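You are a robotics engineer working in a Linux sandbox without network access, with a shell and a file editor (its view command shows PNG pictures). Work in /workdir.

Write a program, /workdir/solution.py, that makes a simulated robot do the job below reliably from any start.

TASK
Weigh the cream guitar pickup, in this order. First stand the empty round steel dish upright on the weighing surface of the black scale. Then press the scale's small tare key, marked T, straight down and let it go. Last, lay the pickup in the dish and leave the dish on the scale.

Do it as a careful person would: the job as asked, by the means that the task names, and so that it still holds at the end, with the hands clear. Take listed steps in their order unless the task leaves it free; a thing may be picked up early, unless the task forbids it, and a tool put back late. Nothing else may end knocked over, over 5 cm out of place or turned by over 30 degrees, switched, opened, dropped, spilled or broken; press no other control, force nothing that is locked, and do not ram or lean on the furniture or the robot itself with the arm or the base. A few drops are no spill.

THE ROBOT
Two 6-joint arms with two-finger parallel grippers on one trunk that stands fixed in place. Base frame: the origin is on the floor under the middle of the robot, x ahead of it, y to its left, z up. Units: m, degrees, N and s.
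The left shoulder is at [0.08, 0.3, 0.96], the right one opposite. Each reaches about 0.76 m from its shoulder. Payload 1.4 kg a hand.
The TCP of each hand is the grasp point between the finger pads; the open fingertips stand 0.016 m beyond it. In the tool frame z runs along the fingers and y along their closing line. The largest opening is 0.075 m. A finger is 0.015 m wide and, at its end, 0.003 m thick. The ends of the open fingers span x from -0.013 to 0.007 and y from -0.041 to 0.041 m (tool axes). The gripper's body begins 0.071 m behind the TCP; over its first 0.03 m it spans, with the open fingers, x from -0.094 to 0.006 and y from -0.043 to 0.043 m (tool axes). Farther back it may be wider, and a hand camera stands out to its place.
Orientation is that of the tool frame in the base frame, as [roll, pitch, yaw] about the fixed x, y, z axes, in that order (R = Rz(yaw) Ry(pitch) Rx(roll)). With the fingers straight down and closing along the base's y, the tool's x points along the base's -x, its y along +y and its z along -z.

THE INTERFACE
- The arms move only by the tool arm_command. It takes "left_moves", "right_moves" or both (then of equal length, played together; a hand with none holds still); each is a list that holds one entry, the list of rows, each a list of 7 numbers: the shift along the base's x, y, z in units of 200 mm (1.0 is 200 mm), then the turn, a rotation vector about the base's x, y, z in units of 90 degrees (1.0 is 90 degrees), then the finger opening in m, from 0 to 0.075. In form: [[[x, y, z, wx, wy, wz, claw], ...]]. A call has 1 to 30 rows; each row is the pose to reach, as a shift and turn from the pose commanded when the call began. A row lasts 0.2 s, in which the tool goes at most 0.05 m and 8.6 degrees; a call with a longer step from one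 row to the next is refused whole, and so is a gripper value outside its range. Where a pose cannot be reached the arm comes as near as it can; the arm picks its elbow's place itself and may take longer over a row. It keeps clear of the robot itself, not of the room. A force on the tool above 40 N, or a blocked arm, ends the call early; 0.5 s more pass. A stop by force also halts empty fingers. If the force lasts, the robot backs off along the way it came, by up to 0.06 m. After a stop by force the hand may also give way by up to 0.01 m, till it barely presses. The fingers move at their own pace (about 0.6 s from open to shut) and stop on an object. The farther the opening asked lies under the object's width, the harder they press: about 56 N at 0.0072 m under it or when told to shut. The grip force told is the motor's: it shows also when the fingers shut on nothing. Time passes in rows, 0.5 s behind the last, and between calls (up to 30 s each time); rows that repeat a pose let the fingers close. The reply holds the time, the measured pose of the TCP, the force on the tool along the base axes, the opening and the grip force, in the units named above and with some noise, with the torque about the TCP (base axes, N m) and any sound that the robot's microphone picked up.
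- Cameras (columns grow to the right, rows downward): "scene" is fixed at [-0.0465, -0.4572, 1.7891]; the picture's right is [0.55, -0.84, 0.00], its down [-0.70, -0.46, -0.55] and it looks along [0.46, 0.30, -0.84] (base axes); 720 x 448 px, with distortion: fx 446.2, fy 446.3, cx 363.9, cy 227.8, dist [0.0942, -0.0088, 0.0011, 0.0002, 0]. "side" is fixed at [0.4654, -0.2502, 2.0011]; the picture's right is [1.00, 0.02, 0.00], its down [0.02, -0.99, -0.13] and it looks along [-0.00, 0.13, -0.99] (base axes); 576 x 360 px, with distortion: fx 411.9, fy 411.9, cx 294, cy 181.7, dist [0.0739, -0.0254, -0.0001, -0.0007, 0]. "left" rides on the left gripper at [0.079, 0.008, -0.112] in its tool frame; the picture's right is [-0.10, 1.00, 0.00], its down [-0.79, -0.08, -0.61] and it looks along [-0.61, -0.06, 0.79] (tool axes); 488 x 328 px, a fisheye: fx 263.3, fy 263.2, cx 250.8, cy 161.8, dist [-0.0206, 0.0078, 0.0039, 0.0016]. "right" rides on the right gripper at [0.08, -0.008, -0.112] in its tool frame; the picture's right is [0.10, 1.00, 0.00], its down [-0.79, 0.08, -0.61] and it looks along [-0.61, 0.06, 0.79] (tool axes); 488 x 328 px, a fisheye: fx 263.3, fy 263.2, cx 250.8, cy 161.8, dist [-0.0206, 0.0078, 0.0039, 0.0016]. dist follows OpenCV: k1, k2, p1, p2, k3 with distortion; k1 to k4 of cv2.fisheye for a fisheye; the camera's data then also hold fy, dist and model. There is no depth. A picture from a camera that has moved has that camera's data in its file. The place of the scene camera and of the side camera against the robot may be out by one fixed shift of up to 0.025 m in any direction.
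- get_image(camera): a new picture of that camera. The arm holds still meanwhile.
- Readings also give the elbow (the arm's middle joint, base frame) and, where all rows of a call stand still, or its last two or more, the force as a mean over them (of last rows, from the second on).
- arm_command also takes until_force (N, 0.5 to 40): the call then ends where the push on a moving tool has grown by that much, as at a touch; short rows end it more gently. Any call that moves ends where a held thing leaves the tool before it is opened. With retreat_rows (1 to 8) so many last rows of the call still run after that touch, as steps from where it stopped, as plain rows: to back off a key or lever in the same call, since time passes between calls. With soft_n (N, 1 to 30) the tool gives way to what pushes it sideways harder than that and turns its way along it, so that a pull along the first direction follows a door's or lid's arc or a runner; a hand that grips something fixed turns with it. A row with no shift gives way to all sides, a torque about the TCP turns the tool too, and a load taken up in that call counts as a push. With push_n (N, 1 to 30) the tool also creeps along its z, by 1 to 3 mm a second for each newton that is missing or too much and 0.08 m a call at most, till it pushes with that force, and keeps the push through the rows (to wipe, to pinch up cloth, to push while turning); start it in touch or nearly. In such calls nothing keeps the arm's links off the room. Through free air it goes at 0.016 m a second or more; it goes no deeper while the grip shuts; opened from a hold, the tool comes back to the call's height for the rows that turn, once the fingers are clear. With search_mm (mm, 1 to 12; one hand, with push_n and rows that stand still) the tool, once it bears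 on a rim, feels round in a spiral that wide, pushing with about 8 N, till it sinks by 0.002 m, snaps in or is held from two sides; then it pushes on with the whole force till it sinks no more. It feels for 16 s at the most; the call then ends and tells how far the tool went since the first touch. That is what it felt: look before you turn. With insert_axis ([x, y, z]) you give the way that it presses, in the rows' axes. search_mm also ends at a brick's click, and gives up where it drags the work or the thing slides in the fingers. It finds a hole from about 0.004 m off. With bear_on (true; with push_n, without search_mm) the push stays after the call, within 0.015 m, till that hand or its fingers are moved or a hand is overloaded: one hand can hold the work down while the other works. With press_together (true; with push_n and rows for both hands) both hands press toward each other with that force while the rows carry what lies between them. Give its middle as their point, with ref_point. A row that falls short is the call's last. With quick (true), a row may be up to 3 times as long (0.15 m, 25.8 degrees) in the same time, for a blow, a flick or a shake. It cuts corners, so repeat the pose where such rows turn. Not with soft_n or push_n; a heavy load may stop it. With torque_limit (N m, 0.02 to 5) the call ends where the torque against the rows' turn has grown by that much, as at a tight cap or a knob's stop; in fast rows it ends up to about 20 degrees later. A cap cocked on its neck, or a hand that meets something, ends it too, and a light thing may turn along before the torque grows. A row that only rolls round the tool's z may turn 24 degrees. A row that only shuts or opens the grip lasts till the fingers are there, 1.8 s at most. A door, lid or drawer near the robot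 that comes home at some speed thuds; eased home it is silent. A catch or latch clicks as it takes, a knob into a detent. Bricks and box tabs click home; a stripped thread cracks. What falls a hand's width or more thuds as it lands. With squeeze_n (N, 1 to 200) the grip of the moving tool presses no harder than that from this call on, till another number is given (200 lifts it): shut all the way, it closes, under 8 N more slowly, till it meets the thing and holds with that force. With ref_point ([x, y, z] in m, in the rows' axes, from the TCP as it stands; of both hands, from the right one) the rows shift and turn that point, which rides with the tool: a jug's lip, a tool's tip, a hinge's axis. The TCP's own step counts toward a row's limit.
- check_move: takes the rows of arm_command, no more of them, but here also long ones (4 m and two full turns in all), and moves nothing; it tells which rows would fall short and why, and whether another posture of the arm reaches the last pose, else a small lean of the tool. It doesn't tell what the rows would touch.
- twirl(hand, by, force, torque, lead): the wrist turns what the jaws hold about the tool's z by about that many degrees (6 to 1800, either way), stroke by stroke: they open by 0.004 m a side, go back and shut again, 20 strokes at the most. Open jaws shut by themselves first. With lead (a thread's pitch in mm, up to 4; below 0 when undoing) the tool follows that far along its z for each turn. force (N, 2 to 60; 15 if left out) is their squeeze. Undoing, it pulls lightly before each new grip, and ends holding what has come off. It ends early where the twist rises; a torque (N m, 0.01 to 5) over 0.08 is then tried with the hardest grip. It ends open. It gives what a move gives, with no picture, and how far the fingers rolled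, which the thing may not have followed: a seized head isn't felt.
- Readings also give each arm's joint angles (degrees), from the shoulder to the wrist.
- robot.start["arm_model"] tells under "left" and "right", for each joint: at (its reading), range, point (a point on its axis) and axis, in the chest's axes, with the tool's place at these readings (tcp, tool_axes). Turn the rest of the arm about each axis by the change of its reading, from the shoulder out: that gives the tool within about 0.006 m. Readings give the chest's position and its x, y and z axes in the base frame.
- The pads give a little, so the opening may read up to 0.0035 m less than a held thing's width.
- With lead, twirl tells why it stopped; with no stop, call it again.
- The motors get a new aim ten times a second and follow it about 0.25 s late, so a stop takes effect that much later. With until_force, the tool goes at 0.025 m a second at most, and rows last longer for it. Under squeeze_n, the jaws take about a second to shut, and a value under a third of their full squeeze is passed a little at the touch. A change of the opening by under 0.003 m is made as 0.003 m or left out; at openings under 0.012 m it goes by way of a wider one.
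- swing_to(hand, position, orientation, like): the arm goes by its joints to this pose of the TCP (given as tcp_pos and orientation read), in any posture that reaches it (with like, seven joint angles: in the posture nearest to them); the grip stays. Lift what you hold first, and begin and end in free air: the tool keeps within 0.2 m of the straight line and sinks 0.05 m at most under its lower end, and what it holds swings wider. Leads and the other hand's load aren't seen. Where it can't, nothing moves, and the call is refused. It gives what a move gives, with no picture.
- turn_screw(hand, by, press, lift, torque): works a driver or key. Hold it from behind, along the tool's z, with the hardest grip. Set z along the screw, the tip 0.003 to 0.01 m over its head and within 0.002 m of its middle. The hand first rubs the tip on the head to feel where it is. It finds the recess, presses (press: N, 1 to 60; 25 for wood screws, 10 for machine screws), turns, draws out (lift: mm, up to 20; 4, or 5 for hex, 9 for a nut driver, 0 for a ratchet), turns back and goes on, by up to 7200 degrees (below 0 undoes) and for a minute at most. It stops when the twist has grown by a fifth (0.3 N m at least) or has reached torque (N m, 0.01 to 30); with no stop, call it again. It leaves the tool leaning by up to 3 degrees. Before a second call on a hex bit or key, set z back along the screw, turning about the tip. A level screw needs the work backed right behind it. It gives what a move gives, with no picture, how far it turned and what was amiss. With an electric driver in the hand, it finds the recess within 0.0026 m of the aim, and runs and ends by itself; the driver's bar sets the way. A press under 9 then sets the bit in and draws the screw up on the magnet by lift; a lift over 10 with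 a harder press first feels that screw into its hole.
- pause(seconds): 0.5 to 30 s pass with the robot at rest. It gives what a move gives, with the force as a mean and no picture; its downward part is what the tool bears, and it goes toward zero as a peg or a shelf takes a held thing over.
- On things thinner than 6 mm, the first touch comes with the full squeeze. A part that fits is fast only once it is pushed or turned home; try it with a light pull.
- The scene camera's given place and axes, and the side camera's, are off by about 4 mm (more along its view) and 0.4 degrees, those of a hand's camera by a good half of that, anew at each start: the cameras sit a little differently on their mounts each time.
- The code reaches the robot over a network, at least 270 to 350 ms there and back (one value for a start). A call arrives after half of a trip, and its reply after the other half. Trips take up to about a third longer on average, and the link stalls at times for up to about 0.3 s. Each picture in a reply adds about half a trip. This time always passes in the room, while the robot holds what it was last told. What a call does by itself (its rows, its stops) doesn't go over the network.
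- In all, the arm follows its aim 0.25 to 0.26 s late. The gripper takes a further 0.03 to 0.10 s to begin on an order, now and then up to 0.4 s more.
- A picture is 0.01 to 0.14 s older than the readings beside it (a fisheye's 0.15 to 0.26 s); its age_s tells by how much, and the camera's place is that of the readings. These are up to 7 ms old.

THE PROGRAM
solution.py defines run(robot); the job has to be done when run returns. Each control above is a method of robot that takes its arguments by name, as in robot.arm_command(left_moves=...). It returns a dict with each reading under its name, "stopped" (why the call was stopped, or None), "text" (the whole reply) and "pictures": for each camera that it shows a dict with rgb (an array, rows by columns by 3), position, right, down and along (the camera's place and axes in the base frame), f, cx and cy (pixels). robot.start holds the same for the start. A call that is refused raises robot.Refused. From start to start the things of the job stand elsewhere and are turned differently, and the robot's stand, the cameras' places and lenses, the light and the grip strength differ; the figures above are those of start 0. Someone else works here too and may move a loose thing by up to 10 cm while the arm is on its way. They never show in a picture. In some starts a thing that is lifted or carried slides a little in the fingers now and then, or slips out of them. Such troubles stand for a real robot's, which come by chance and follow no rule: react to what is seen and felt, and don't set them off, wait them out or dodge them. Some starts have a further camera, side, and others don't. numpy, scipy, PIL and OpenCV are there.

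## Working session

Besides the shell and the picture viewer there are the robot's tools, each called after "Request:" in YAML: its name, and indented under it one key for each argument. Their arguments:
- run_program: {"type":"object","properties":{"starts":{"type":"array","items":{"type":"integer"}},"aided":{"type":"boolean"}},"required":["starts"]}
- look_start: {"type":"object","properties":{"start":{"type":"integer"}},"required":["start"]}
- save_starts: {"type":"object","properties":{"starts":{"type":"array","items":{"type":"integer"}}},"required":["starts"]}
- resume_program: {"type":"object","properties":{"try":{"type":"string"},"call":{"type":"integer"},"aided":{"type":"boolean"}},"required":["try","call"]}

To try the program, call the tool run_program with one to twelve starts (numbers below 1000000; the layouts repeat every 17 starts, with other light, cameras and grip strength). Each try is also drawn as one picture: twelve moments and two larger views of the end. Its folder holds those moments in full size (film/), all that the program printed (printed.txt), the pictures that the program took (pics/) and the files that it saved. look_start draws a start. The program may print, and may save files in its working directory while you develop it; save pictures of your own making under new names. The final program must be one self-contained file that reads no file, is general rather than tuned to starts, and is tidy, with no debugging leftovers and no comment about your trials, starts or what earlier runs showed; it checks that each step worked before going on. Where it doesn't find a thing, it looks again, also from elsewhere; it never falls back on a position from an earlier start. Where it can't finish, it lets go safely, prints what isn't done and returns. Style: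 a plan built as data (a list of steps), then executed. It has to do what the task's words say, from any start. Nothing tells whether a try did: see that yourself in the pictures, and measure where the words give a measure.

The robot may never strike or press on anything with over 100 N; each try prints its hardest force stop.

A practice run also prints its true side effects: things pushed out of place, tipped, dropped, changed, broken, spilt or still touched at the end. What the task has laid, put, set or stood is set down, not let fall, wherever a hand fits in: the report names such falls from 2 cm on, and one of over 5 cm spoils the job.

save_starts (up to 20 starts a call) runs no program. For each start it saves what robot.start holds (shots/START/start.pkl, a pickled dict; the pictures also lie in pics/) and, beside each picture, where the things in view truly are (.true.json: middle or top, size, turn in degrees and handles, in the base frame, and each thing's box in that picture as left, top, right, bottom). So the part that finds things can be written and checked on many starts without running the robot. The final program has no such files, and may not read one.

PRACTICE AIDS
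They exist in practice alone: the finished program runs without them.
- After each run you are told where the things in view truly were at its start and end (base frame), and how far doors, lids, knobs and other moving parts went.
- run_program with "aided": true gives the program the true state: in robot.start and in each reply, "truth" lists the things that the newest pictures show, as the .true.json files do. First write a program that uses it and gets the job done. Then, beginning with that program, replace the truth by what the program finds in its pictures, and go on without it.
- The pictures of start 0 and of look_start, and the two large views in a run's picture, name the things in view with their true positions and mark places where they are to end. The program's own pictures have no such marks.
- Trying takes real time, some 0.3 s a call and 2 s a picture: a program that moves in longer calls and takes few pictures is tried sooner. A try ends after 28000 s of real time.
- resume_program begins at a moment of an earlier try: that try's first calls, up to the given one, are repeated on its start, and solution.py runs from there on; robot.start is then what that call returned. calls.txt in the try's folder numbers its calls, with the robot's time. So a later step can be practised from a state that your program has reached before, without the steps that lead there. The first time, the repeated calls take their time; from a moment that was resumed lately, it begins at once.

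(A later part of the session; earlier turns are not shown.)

Request:
run_program:
  starts: [5000,5001,5002,5003,5004,5005,5006,5007,5008]
  aided: false

```text
start 5000: the program ran to its end; ended at 207 s after 81 calls; force stops 0; side effects: none; picture: runs/040_start5000/film.png
truly, at the start (base frame, m): steel parts dish middle [0.537, -0.455, 0.921], turned 104.0 degrees; bench scale pan top [0.608, -0.138, 0.918], turned -90.0 degrees; bench scale tare button middle [0.504, -0.193, 0.919], slid to -0.0 (shut 0.0, open 0.002); cream humbucker pickup middle [0.596, -0.29, 0.909], turned -56.0 degrees; parts dish top [0.537, -0.455, 0.914], turned 104.0 degrees
truly, at the end (base frame, m): steel parts dish middle [0.608, -0.142, 0.939], turned 142.0 degrees; bench scale pan top [0.608, -0.138, 0.918], turned -90.0 degrees; bench scale tare button middle [0.504, -0.193, 0.919], slid to -0.0 (shut 0.0, open 0.002); cream humbucker pickup middle [0.615, -0.142, 0.941], turned -73.0 degrees; parts dish top [0.608, -0.142, 0.932], turned 142.0 degrees; bench scale middle [0.59, -0.138, 0.909], turned -90.0 degrees; amber control knob middle [0.795, -0.362, 0.993], turned -180.0 degrees; black control knob middle [0.794, -0.265, 0.993], turned -180.0 degrees; third second parts cabinet drawer middle [0.813, -0.361, 1.002], slid to 0.0 (shut 0.0, open 0.125); second second parts cabinet drawer middle [0.813, -0.361, 1.075], slid to 0.0 (shut 0.0, open 0.125); third left parts cabinet drawer middle [0.813, -0.264, 1.002], slid to 0.0 (shut 0.0, open 0.125); second left parts cabinet drawer middle [0.813, -0.264, 1.075], slid to 0.0 (shut 0.0, open 0.125); bottom second parts cabinet drawer middle [0.813, -0.361, 0.929], slid to 0.0 (shut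 0.0, open 0.125); third third parts cabinet drawer middle [0.813, -0.458, 1.002], slid to 0.0 (shut 0.0, open 0.125); second third parts cabinet drawer middle [0.813, -0.458, 1.075], slid to 0.0 (shut 0.0, open 0.125); top second parts cabinet drawer middle [0.813, -0.361, 1.148], slid to 0.0 (shut 0.0, open 0.125)
truly, parts that move: bench scale tare button slides from 0 (shut) to 2 (open) mm: -0 at the start, -0 to 2 on the way, -0 at the end; third second parts cabinet drawer slides from 0 (shut) to 125 (open) mm: 0 at the start, 0 to 0 on the way, 0 at the end; second second parts cabinet drawer slides from 0 (shut) to 125 (open) mm: 0 at the start, 0 to 0 on the way, 0 at the end; third left parts cabinet drawer slides from 0 (shut) to 125 (open) mm: 0 at the start, 0 to 0 on the way, 0 at the end; bottom second parts cabinet drawer slides from 0 (shut) to 125 (open) mm: 0 at the start, 0 to 0 on the way, 0 at the end; second left parts cabinet drawer slides from 0 (shut) to 125 (open) mm: 0 at the start, 0 to 0 on the way, 0 at the end; third third parts cabinet drawer slides from 0 (shut) to 125 (open) mm: 0 at the start, 0 to 0 on the way, 0 at the end; bottom left parts cabinet drawer slides from 0 (shut) to 125 (open) mm: 0 at the start, 0 to 0 on the way, 0 at the end
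Done: the pickup lies in the dish on the tared scale.

start 5001: the program ran to its end; ended at 221 s after 88 calls; force stops 0; side effects: none; picture: runs/040_start5001/film.png
truly, at the start (base frame, m): steel parts dish middle [0.589, -0.345, 0.921], turned 10.0 degrees; bench scale pan top [0.608, 0.019, 0.918], turned -90.0 degrees; bench scale tare button middle [0.504, -0.036, 0.919], slid to -0.0 (shut 0.0, open 0.002); cream humbucker pickup middle [0.532, -0.194, 0.909], turned 104.0 degrees; parts dish top [0.589, -0.345, 0.914], turned 10.0 degrees; bench scale middle [0.59, 0.019, 0.909], turned -90.0 degrees
truly, at the end (base frame, m): steel parts dish middle [0.607, 0.02, 0.939], turned 67.0 degrees; bench scale pan top [0.608, 0.019, 0.918], turned -90.0 degrees; bench scale tare button middle [0.504, -0.036, 0.919], slid to -0.0 (shut 0.0, open 0.002); cream humbucker pickup middle [0.61, 0.018, 0.941], turned 120.0 degrees; parts dish top [0.607, 0.02, 0.932], turned 67.0 degrees; bench scale middle [0.59, 0.019, 0.909], turned -90.0 degrees; amber control knob middle [0.795, -0.362, 0.993], turned -180.0 degrees; black control knob middle [0.794, -0.265, 0.993], turned -180.0 degrees; third second parts cabinet drawer middle [0.813, -0.361, 1.002], slid to 0.0 (shut 0.0, open 0.125); second second parts cabinet drawer middle [0.813, -0.361, 1.075], slid to 0.0 (shut 0.0, open 0.125); third left parts cabinet drawer middle [0.813, -0.264, 1.002], slid to 0.0 (shut 0.0, open 0.125); second left parts cabinet drawer middle [0.813, -0.264, 1.075], slid to 0.0 (shut 0.0, open 0.125); bottom second parts cabinet drawer middle [0.813, -0.361, 0.929], slid to 0.0 (shut 0.0, open 0.125); third third parts cabinet drawer middle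 [0.813, -0.458, 1.002], slid to 0.0 (shut 0.0, open 0.125); second third parts cabinet drawer middle [0.813, -0.458, 1.075], slid to 0.0 (shut 0.0, open 0.125); top second parts cabinet drawer middle [0.813, -0.361, 1.148], slid to 0.0 (shut 0.0, open 0.125)
truly, parts that move: bench scale tare button slides from 0 (shut) to 2 (open) mm: -0 at the start, -0 to 2 on the way, -0 at the end; third second parts cabinet drawer slides from 0 (shut) to 125 (open) mm: 0 at the start, 0 to 0 on the way, 0 at the end; second second parts cabinet drawer slides from 0 (shut) to 125 (open) mm: 0 at the start, 0 to 0 on the way, 0 at the end; third left parts cabinet drawer slides from 0 (shut) to 125 (open) mm: 0 at the start, 0 to 0 on the way, 0 at the end; second left parts cabinet drawer slides from 0 (shut) to 125 (open) mm: 0 at the start, 0 to 0 on the way, 0 at the end; bottom second parts cabinet drawer slides from 0 (shut) to 125 (open) mm: 0 at the start, 0 to 0 on the way, 0 at the end; third third parts cabinet drawer slides from 0 (shut) to 125 (open) mm: 0 at the start, 0 to 0 on the way, 0 at the end; bottom left parts cabinet drawer slides from 0 (shut) to 125 (open) mm: 0 at the start, 0 to 0 on the way, 0 at the end
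Trying to lay the pickup in the dish: the pickup is not where it was.
Done: the pickup lies in the dish on the tared scale.

start 5002: the program ran to its end; ended at 223 s after 89 calls; force stops 0; side effects: none; picture: runs/040_start5002/film.png
truly, at the start (base frame, m): steel parts dish middle [0.614, -0.358, 0.921], turned 29.0 degrees; bench scale pan top [0.572, -0.02, 0.918], turned -90.0 degrees; bench scale tare button middle [0.468, -0.075, 0.919], slid to -0.0 (shut 0.0, open 0.002); cream humbucker pickup middle [0.501, -0.218, 0.909], turned 178.0 degrees; parts dish top [0.614, -0.358, 0.914], turned 29.0 degrees; bench scale middle [0.554, -0.02, 0.909], turned -90.0 degrees
truly, at the end (base frame, m): steel parts dish middle [0.571, -0.018, 0.939], turned 66.0 degrees; bench scale pan top [0.572, -0.02, 0.918], turned -90.0 degrees; bench scale tare button middle [0.468, -0.075, 0.919], slid to -0.0 (shut 0.0, open 0.002); cream humbucker pickup middle [0.578, -0.014, 0.941], turned -151.0 degrees; parts dish top [0.571, -0.018, 0.932], turned 66.0 degrees; bench scale middle [0.554, -0.02, 0.909], turned -90.0 degrees; amber control knob middle [0.795, -0.362, 0.993], turned -180.0 degrees; black control knob middle [0.794, -0.265, 0.993], turned -180.0 degrees; third second parts cabinet drawer middle [0.813, -0.361, 1.002], slid to 0.0 (shut 0.0, open 0.125); second second parts cabinet drawer middle [0.813, -0.361, 1.075], slid to 0.0 (shut 0.0, open 0.125); third left parts cabinet drawer middle [0.813, -0.264, 1.002], slid to 0.0 (shut 0.0, open 0.125); second left parts cabinet drawer middle [0.813, -0.264, 1.075], slid to 0.0 (shut 0.0, open 0.125); bottom second parts cabinet drawer middle [0.813, -0.361, 0.929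], slid to 0.0 (shut 0.0, open 0.125); third third parts cabinet drawer middle [0.813, -0.458, 1.002], slid to 0.0 (shut 0.0, open 0.125); second third parts cabinet drawer middle [0.813, -0.458, 1.075], slid to 0.0 (shut 0.0, open 0.125); top second parts cabinet drawer middle [0.813, -0.361, 1.148], slid to 0.0 (shut 0.0, open 0.125)
truly, parts that move: bench scale tare button slides from 0 (shut) to 2 (open) mm: -0 at the start, -0 to 2 on the way, -0 at the end; third second parts cabinet drawer slides from 0 (shut) to 125 (open) mm: 0 at the start, 0 to 0 on the way, 0 at the end; second second parts cabinet drawer slides from 0 (shut) to 125 (open) mm: 0 at the start, 0 to 0 on the way, 0 at the end; third left parts cabinet drawer slides from 0 (shut) to 125 (open) mm: 0 at the start, 0 to 0 on the way, 0 at the end; second left parts cabinet drawer slides from 0 (shut) to 125 (open) mm: 0 at the start, 0 to 0 on the way, 0 at the end; bottom second parts cabinet drawer slides from 0 (shut) to 125 (open) mm: 0 at the start, 0 to 0 on the way, 0 at the end; third third parts cabinet drawer slides from 0 (shut) to 125 (open) mm: 0 at the start, 0 to 0 on the way, 0 at the end; bottom left parts cabinet drawer slides from 0 (shut) to 125 (open) mm: 0 at the start, 0 to 0 on the way, 0 at the end
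Trying to lay the pickup in the dish: the move ended early: stopped in row 7 (right hand): the held thing left the tool; the commanded pose is now the measured one.
Done: the pickup lies in the dish on the tared scale.

start 5003: the program ran to its end; ended at 275 s after 114 calls; force stops 0; side effects: none; picture: runs/040_start5003/film.png
truly, at the start (base frame, m): steel parts dish middle [0.557, -0.399, 0.921], turned 123.0 degrees; bench scale pan top [0.608, 0.012, 0.918], turned -90.0 degrees; bench scale tare button middle [0.504, -0.043, 0.919], slid to -0.0 (shut 0.0, open 0.002); cream humbucker pickup middle [0.625, -0.155, 0.909], turned 149.0 degrees; parts dish top [0.557, -0.399, 0.914], turned 123.0 degrees; bench scale middle [0.59, 0.012, 0.909], turned -90.0 degrees
truly, at the end (base frame, m): steel parts dish middle [0.606, 0.015, 0.939], turned -171.0 degrees; bench scale pan top [0.608, 0.012, 0.918], turned -90.0 degrees; bench scale tare button middle [0.504, -0.043, 0.919], slid to -0.0 (shut 0.0, open 0.002); cream humbucker pickup middle [0.599, 0.015, 0.941], turned -150.0 degrees; parts dish top [0.606, 0.015, 0.932], turned -171.0 degrees; bench scale middle [0.59, 0.012, 0.909], turned -90.0 degrees; amber control knob middle [0.795, -0.362, 0.993], turned -180.0 degrees; neck screw middle [0.778, -0.268, 0.915], turned -171.0 degrees; third second parts cabinet drawer middle [0.813, -0.361, 1.002], slid to 0.0 (shut 0.0, open 0.125); second second parts cabinet drawer middle [0.813, -0.361, 1.075], slid to 0.0 (shut 0.0, open 0.125); third left parts cabinet drawer middle [0.813, -0.264, 1.002], slid to 0.0 (shut 0.0, open 0.125); second left parts cabinet drawer middle [0.813, -0.264, 1.075], slid to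 0.0 (shut 0.0, open 0.125); bottom second parts cabinet drawer middle [0.813, -0.361, 0.929], slid to 0.0 (shut 0.0, open 0.125); third third parts cabinet drawer middle [0.813, -0.458, 1.002], slid to 0.0 (shut 0.0, open 0.125); second third parts cabinet drawer middle [0.813, -0.458, 1.075], slid to 0.0 (shut 0.0, open 0.125); top second parts cabinet drawer middle [0.813, -0.361, 1.148], slid to 0.0 (shut 0.0, open 0.125)
truly, parts that move: bench scale tare button slides from 0 (shut) to 2 (open) mm: -0 at the start, -0 to 2 on the way, -0 at the end; third second parts cabinet drawer slides from 0 (shut) to 125 (open) mm: 0 at the start, 0 to 0 on the way, 0 at the end; second second parts cabinet drawer slides from 0 (shut) to 125 (open) mm: 0 at the start, 0 to 0 on the way, 0 at the end; third left parts cabinet drawer slides from 0 (shut) to 125 (open) mm: 0 at the start, 0 to 0 on the way, 0 at the end; bottom second parts cabinet drawer slides from 0 (shut) to 125 (open) mm: 0 at the start, 0 to 0 on the way, 0 at the end; bottom left parts cabinet drawer slides from 0 (shut) to 125 (open) mm: 0 at the start, 0 to 0 on the way, 0 at the end; second left parts cabinet drawer slides from 0 (shut) to 125 (open) mm: 0 at the start, 0 to 0 on the way, 0 at the end; top left parts cabinet drawer slides from 0 (shut) to 125 (open) mm: 0 at the start, 0 to 0 on the way, 0 at the end
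Trying to lay the pickup in the dish: the pickup is not where it was.
Trying to lay the pickup in the dish: the move ended early: stopped in row 8 (right hand): the held thing left the tool; the commanded pose is now the measured one.
Done: the pickup lies in the dish on the tared scale.

start 5004: the program ran to its end; ended at 245 s after 99 calls; force stops 0; side effects: none; picture: runs/040_start5004/film.png
truly, at the start (base frame, m): steel parts dish middle [0.628, -0.339, 0.921], turned -91.0 degrees; bench scale pan top [0.608, 0.014, 0.918], turned -90.0 degrees; bench scale tare button middle [0.504, -0.041, 0.919], slid to -0.0 (shut 0.0, open 0.002); cream humbucker pickup middle [0.692, -0.163, 0.909], turned -100.0 degrees; parts dish top [0.628, -0.339, 0.914], turned -91.0 degrees; bench scale middle [0.59, 0.014, 0.909], turned -90.0 degrees; neck screw middle [0.778, -0.268, 0.915], turned -171.0 degrees; bottom left parts cabinet drawer middle [0.813, -0.264, 0.929], slid to 0.0 (shut 0.0, open 0.125); bottom second parts cabinet drawer middle [0.813, -0.361, 0.929], slid to 0.0 (shut 0.0, open 0.125); third left parts cabinet drawer middle [0.813, -0.264, 1.002], slid to 0.0 (shut 0.0, open 0.125); third second parts cabinet drawer middle [0.813, -0.361, 1.002], slid to 0.0 (shut 0.0, open 0.125); right cupboard door middle [0.457, -0.425, 0.47], turned to 0.0 degrees (shut 0.0, open 105.0); tremolo spring middle [0.8, -0.482, 0.916], turned -171.0 degrees; tremolo spring middle [0.812, -0.458, 0.916], turned -180.0 degrees; spare bridge post middle [0.8, -0.459, 0.995], turned -171.0 degrees; bottom third parts cabinet drawer middle [0.813, -0.458, 0.929], slid to 0.0 (shut 0.0, open 0.125)
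truly, at the end (base frame, m): steel parts dish middle [0.61, 0.015, 0.939], turned -49.0 degrees; bench scale pan top [0.608, 0.014, 0.918], turned -90.0 degrees; bench scale tare button middle [0.504, -0.041, 0.919], slid to -0.0 (shut 0.0, open 0.002); cream humbucker pickup middle [0.614, 0.015, 0.941], turned -59.0 degrees; parts dish top [0.61, 0.015, 0.932], turned -49.0 degrees; bench scale middle [0.59, 0.014, 0.909], turned -90.0 degrees; amber control knob middle [0.795, -0.362, 0.993], turned -180.0 degrees; neck screw middle [0.778, -0.268, 0.915], turned -171.0 degrees; third second parts cabinet drawer middle [0.813, -0.361, 1.002], slid to 0.0 (shut 0.0, open 0.125); second second parts cabinet drawer middle [0.813, -0.361, 1.075], slid to 0.0 (shut 0.0, open 0.125); third left parts cabinet drawer middle [0.813, -0.264, 1.002], slid to 0.0 (shut 0.0, open 0.125); bottom second parts cabinet drawer middle [0.813, -0.361, 0.929], slid to 0.0 (shut 0.0, open 0.125); third third parts cabinet drawer middle [0.813, -0.458, 1.002], slid to 0.0 (shut 0.0, open 0.125); second left parts cabinet drawer middle [0.813, -0.264, 1.075], slid to 0.0 (shut 0.0, open 0.125); second third parts cabinet drawer middle [0.813, -0.458, 1.075], slid to 0.0 (shut 0.0, open 0.125); top second parts cabinet drawer middle [0.813, -0.361, 1.148], slid to 0.0 (shut 0.0, open 0.125)
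truly, parts that move: bench scale tare button slides from 0 (shut) to 2 (open) mm: -0 at the start, -0 to 2 on the way, -0 at the end; bottom left parts cabinet drawer slides from 0 (shut) to 125 (open) mm: 0 at the start, 0 to 0 on the way, 0 at the end; bottom second parts cabinet drawer slides from 0 (shut) to 125 (open) mm: 0 at the start, 0 to 0 on the way, 0 at the end; third left parts cabinet drawer slides from 0 (shut) to 125 (open) mm: 0 at the start, 0 to 0 on the way, 0 at the end; third second parts cabinet drawer slides from 0 (shut) to 125 (open) mm: 0 at the start, 0 to 0 on the way, 0 at the end; right cupboard door turns from 0 (shut) to 105 (open) degrees: 0 at the start, 0 to 0 on the way, 0 at the end; bottom third parts cabinet drawer slides from 0 (shut) to 125 (open) mm: 0 at the start, 0 to 0 on the way, 0 at the end; second left parts cabinet drawer slides from 0 (shut) to 125 (open) mm: 0 at the start, 0 to 0 on the way, 0 at the end
Trying to lay the pickup in the dish: the pickup is not where it was.
Done: the pickup lies in the dish on the tared scale.

start 5005: the program ran to its end; ended at 208 s after 82 calls; force stops 0; side effects: none; picture: runs/040_start5005/film.png
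truly, at the start (base frame, m): steel parts dish middle [0.524, -0.393, 0.921], turned -161.0 degrees; bench scale pan top [0.608, -0.061, 0.918], turned -90.0 degrees; bench scale tare button middle [0.504, -0.116, 0.919], slid to -0.0 (shut 0.0, open 0.002); cream humbucker pickup middle [0.571, -0.197, 0.909], turned -154.0 degrees; parts dish top [0.524, -0.393, 0.914], turned -161.0 degrees; bench scale middle [0.59, -0.061, 0.909], turned -90.0 degrees
truly, at the end (base frame, m): steel parts dish middle [0.609, -0.059, 0.939], turned -115.0 degrees; bench scale pan top [0.608, -0.061, 0.918], turned -90.0 degrees; bench scale tare button middle [0.504, -0.116, 0.919], slid to -0.0 (shut 0.0, open 0.002); cream humbucker pickup middle [0.602, -0.064, 0.941], turned -157.0 degrees; parts dish top [0.609, -0.059, 0.932], turned -115.0 degrees; bench scale middle [0.59, -0.061, 0.909], turned -90.0 degrees; amber control knob middle [0.795, -0.362, 0.993], turned -180.0 degrees; potentiometer middle [0.794, -0.362, 1.073], turned 180.0 degrees; potentiometer middle [0.794, -0.265, 1.073], turned 180.0 degrees; black control knob middle [0.794, -0.265, 0.993], turned -180.0 degrees; third second parts cabinet drawer middle [0.813, -0.361, 1.002], slid to 0.0 (shut 0.0, open 0.125); second second parts cabinet drawer middle [0.813, -0.361, 1.075], slid to 0.0 (shut 0.0, open 0.125); third left parts cabinet drawer middle [0.813, -0.264, 1.002], slid to 0.0 (shut 0.0, open 0.125); second left parts cabinet drawer middle [0.813, -0.264, 1.075], slid to 0.0 (shut 0.0, open 0.125); bottom second parts cabinet drawer middle [0.813, -0.361, 0.929], slid to 0.0 (shut 0.0, open 0.125); third third parts cabinet drawer middle [0.813, -0.458, 1.002], slid to 0.0 (shut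 0.0, open 0.125)
truly, parts that move: bench scale tare button slides from 0 (shut) to 2 (open) mm: -0 at the start, -0 to 2 on the way, -0 at the end; third second parts cabinet drawer slides from 0 (shut) to 125 (open) mm: 0 at the start, 0 to 0 on the way, 0 at the end; second second parts cabinet drawer slides from 0 (shut) to 125 (open) mm: 0 at the start, 0 to 0 on the way, 0 at the end; third left parts cabinet drawer slides from 0 (shut) to 125 (open) mm: 0 at the start, 0 to 0 on the way, 0 at the end; second left parts cabinet drawer slides from 0 (shut) to 125 (open) mm: 0 at the start, 0 to 0 on the way, 0 at the end; bottom second parts cabinet drawer slides from 0 (shut) to 125 (open) mm: 0 at the start, 0 to 0 on the way, 0 at the end; third third parts cabinet drawer slides from 0 (shut) to 125 (open) mm: 0 at the start, 0 to 0 on the way, 0 at the end; bottom left parts cabinet drawer slides from 0 (shut) to 125 (open) mm: 0 at the start, 0 to 0 on the way, 0 at the end
Done: the pickup lies in the dish on the tared scale.

start 5006: the program ran to its end; ended at 221 s after 85 calls; force stops 0; side effects: none; picture: runs/040_start5006/film.png
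truly, at the start (base frame, m): steel parts dish middle [0.654, -0.394, 0.921], turned -20.0 degrees; bench scale pan top [0.603, -0.07, 0.918], turned -90.0 degrees; bench scale tare button middle [0.499, -0.125, 0.919], slid to -0.0 (shut 0.0, open 0.002); cream humbucker pickup middle [0.64, -0.206, 0.909], turned -145.0 degrees; parts dish top [0.654, -0.394, 0.914], turned -20.0 degrees; bench scale middle [0.585, -0.07, 0.909], turned -90.0 degrees
truly, at the end (base frame, m): steel parts dish middle [0.599, -0.072, 0.939], turned 5.0 degrees; bench scale pan top [0.603, -0.07, 0.918], turned -90.0 degrees; bench scale tare button middle [0.499, -0.125, 0.919], slid to -0.0 (shut 0.0, open 0.002); cream humbucker pickup middle [0.601, -0.076, 0.941], turned -156.0 degrees; parts dish top [0.599, -0.072, 0.932], turned 5.0 degrees; bench scale middle [0.585, -0.07, 0.909], turned -90.0 degrees; black control knob middle [0.844, -0.315, 0.993], turned -180.0 degrees
truly, parts that move: bench scale tare button slides from 0 (shut) to 2 (open) mm: -0 at the start, -0 to 2 on the way, -0 at the end; third left parts cabinet drawer slides from 0 (shut) to 125 (open) mm: 0 at the start, 0 to 0 on the way, 0 at the end; bottom left parts cabinet drawer slides from 0 (shut) to 125 (open) mm: 0 at the start, 0 to 0 on the way, 0 at the end; second left parts cabinet drawer slides from 0 (shut) to 125 (open) mm: 0 at the start, 0 to 0 on the way, 0 at the end; top left parts cabinet drawer slides from 0 (shut) to 125 (open) mm: 0 at the start, 0 to 0 on the way, 0 at the end; third second parts cabinet drawer slides from 0 (shut) to 125 (open) mm: 0 at the start, 0 to 0 on the way, 0 at the end; second second parts cabinet drawer slides from 0 (shut) to 125 (open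) mm: 0 at the start, 0 to 0 on the way, 0 at the end; bottom second parts cabinet drawer slides from 0 (shut) to 125 (open) mm: 0 at the start, 0 to 0 on the way, 0 at the end
Trying to lay the pickup in the dish: the pickup is not where it was.
Done: the pickup lies in the dish on the tared scale.

start 5007: the program ran to its end; ended at 188 s after 75 calls; force stops 0; side effects: none; picture: runs/040_start5007/film.png
truly, at the start (base frame, m): steel parts dish middle [0.523, -0.419, 0.921], turned -44.0 degrees; bench scale pan top [0.608, -0.073, 0.918], turned -90.0 degrees; bench scale tare button middle [0.504, -0.128, 0.919], slid to -0.0 (shut 0.0, open 0.002); cream humbucker pickup middle [0.514, -0.241, 0.909], turned -161.0 degrees; parts dish top [0.523, -0.419, 0.914], turned -44.0 degrees; bench scale middle [0.59, -0.073, 0.909], turned -90.0 degrees
truly, at the end (base frame, m): steel parts dish middle [0.607, -0.078, 0.939], turned 6.0 degrees; bench scale pan top [0.608, -0.073, 0.918], turned -90.0 degrees; bench scale tare button middle [0.504, -0.128, 0.919], slid to -0.0 (shut 0.0, open 0.002); cream humbucker pickup middle [0.611, -0.08, 0.941], turned -158.0 degrees; parts dish top [0.607, -0.078, 0.932], turned 6.0 degrees; bench scale middle [0.59, -0.073, 0.909], turned -90.0 degrees; amber control knob middle [0.795, -0.362, 0.993], turned -180.0 degrees; black control knob middle [0.794, -0.265, 0.993], turned -180.0 degrees; neck screw middle [0.778, -0.268, 0.915], turned -171.0 degrees; third second parts cabinet drawer middle [0.813, -0.361, 1.002], slid to 0.0 (shut 0.0, open 0.125); second second parts cabinet drawer middle [0.813, -0.361, 1.075], slid to 0.0 (shut 0.0, open 0.125); third left parts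 cabinet drawer middle [0.813, -0.264, 1.002], slid to 0.0 (shut 0.0, open 0.125); second left parts cabinet drawer middle [0.813, -0.264, 1.075], slid to 0.0 (shut 0.0, open 0.125); bottom second parts cabinet drawer middle [0.813, -0.361, 0.929], slid to 0.0 (shut 0.0, open 0.125); third third parts cabinet drawer middle [0.813, -0.458, 1.002], slid to 0.0 (shut 0.0, open 0.125); second third parts cabinet drawer middle [0.813, -0.458, 1.075], slid to 0.0 (shut 0.0, open 0.125)
truly, parts that move: bench scale tare button slides from 0 (shut) to 2 (open) mm: -0 at the start, -0 to 2 on the way, -0 at the end; third second parts cabinet drawer slides from 0 (shut) to 125 (open) mm: 0 at the start, 0 to 0 on the way, 0 at the end; second second parts cabinet drawer slides from 0 (shut) to 125 (open) mm: 0 at the start, 0 to 0 on the way, 0 at the end; third left parts cabinet drawer slides from 0 (shut) to 125 (open) mm: 0 at the start, 0 to 0 on the way, 0 at the end; second left parts cabinet drawer slides from 0 (shut) to 125 (open) mm: 0 at the start, 0 to 0 on the way, 0 at the end; bottom second parts cabinet drawer slides from 0 (shut) to 125 (open) mm: 0 at the start, 0 to 0 on the way, 0 at the end; bottom left parts cabinet drawer slides from 0 (shut) to 125 (open) mm: 0 at the start, 0 to 0 on the way, 0 at the end; top left parts cabinet drawer slides from 0 (shut) to 125 (open) mm: 0 at the start, 0 to 0 on the way, 0 at the end
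Done: the pickup lies in the dish on the tared scale.

start 5008: the program ran to its end; ended at 197 s after 78 calls; force stops 0; side effects: none; picture: runs/040_start5008/film.png
truly, at the start (base frame, m): steel parts dish middle [0.568, -0.487, 0.921], turned 156.0 degrees; bench scale pan top [0.608, -0.116, 0.918], turned -90.0 degrees; bench scale tare button middle [0.504, -0.171, 0.919], slid to -0.0 (shut 0.0, open 0.002); cream humbucker pickup middle [0.535, -0.326, 0.909], turned 26.0 degrees; parts dish top [0.568, -0.487, 0.914], turned 156.0 degrees
truly, at the end (base frame, m): steel parts dish middle [0.611, -0.114, 0.939], turned -162.0 degrees; bench scale pan top [0.608, -0.116, 0.918], turned -90.0 degrees; bench scale tare button middle [0.504, -0.171, 0.919], slid to -0.0 (shut 0.0, open 0.002); cream humbucker pickup middle [0.612, -0.113, 0.941], turned 19.0 degrees; parts dish top [0.611, -0.114, 0.932], turned -162.0 degrees; bench scale middle [0.59, -0.116, 0.909], turned -90.0 degrees; amber control knob middle [0.795, -0.362, 0.993], turned -180.0 degrees; black control knob middle [0.794, -0.265, 0.993], turned -180.0 degrees; third second parts cabinet drawer middle [0.813, -0.361, 1.002], slid to 0.0 (shut 0.0, open 0.125); second second parts cabinet drawer middle [0.813, -0.361, 1.075], slid to 0.0 (shut 0.0, open 0.125); third left parts cabinet drawer middle [0.813, -0.264, 1.002], slid to 0.0 (shut 0.0, open 0.125); second left parts cabinet drawer middle [0.813, -0.264, 1.075], slid to 0.0 (shut 0.0, open 0.125); bottom second parts cabinet drawer middle [0.813, -0.361, 0.929], slid to 0.0 (shut 0.0, open 0.125); third third parts cabinet drawer middle [0.813, -0.458, 1.002], slid to 0.0 (shut 0.0, open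 0.125); second third parts cabinet drawer middle [0.813, -0.458, 1.075], slid to 0.0 (shut 0.0, open 0.125); top second parts cabinet drawer middle [0.813, -0.361, 1.148], slid to 0.0 (shut 0.0, open 0.125)
truly, parts that move: bench scale tare button slides from 0 (shut) to 2 (open) mm: -0 at the start, -0 to 2 on the way, -0 at the end; third second parts cabinet drawer slides from 0 (shut) to 125 (open) mm: 0 at the start, 0 to 0 on the way, 0 at the end; second second parts cabinet drawer slides from 0 (shut) to 125 (open) mm: 0 at the start, 0 to 0 on the way, 0 at the end; third left parts cabinet drawer slides from 0 (shut) to 125 (open) mm: 0 at the start, 0 to 0 on the way, 0 at the end; second left parts cabinet drawer slides from 0 (shut) to 125 (open) mm: 0 at the start, 0 to 0 on the way, 0 at the end; bottom second parts cabinet drawer slides from 0 (shut) to 125 (open) mm: 0 at the start, 0 to 0 on the way, 0 at the end; third third parts cabinet drawer slides from 0 (shut) to 125 (open) mm: 0 at the start, 0 to 0 on the way, 0 at the end; bottom left parts cabinet drawer slides from 0 (shut) to 125 (open) mm: 0 at the start, 0 to 0 on the way, 0 at the end
Done: the pickup lies in the dish on the tared scale.
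```

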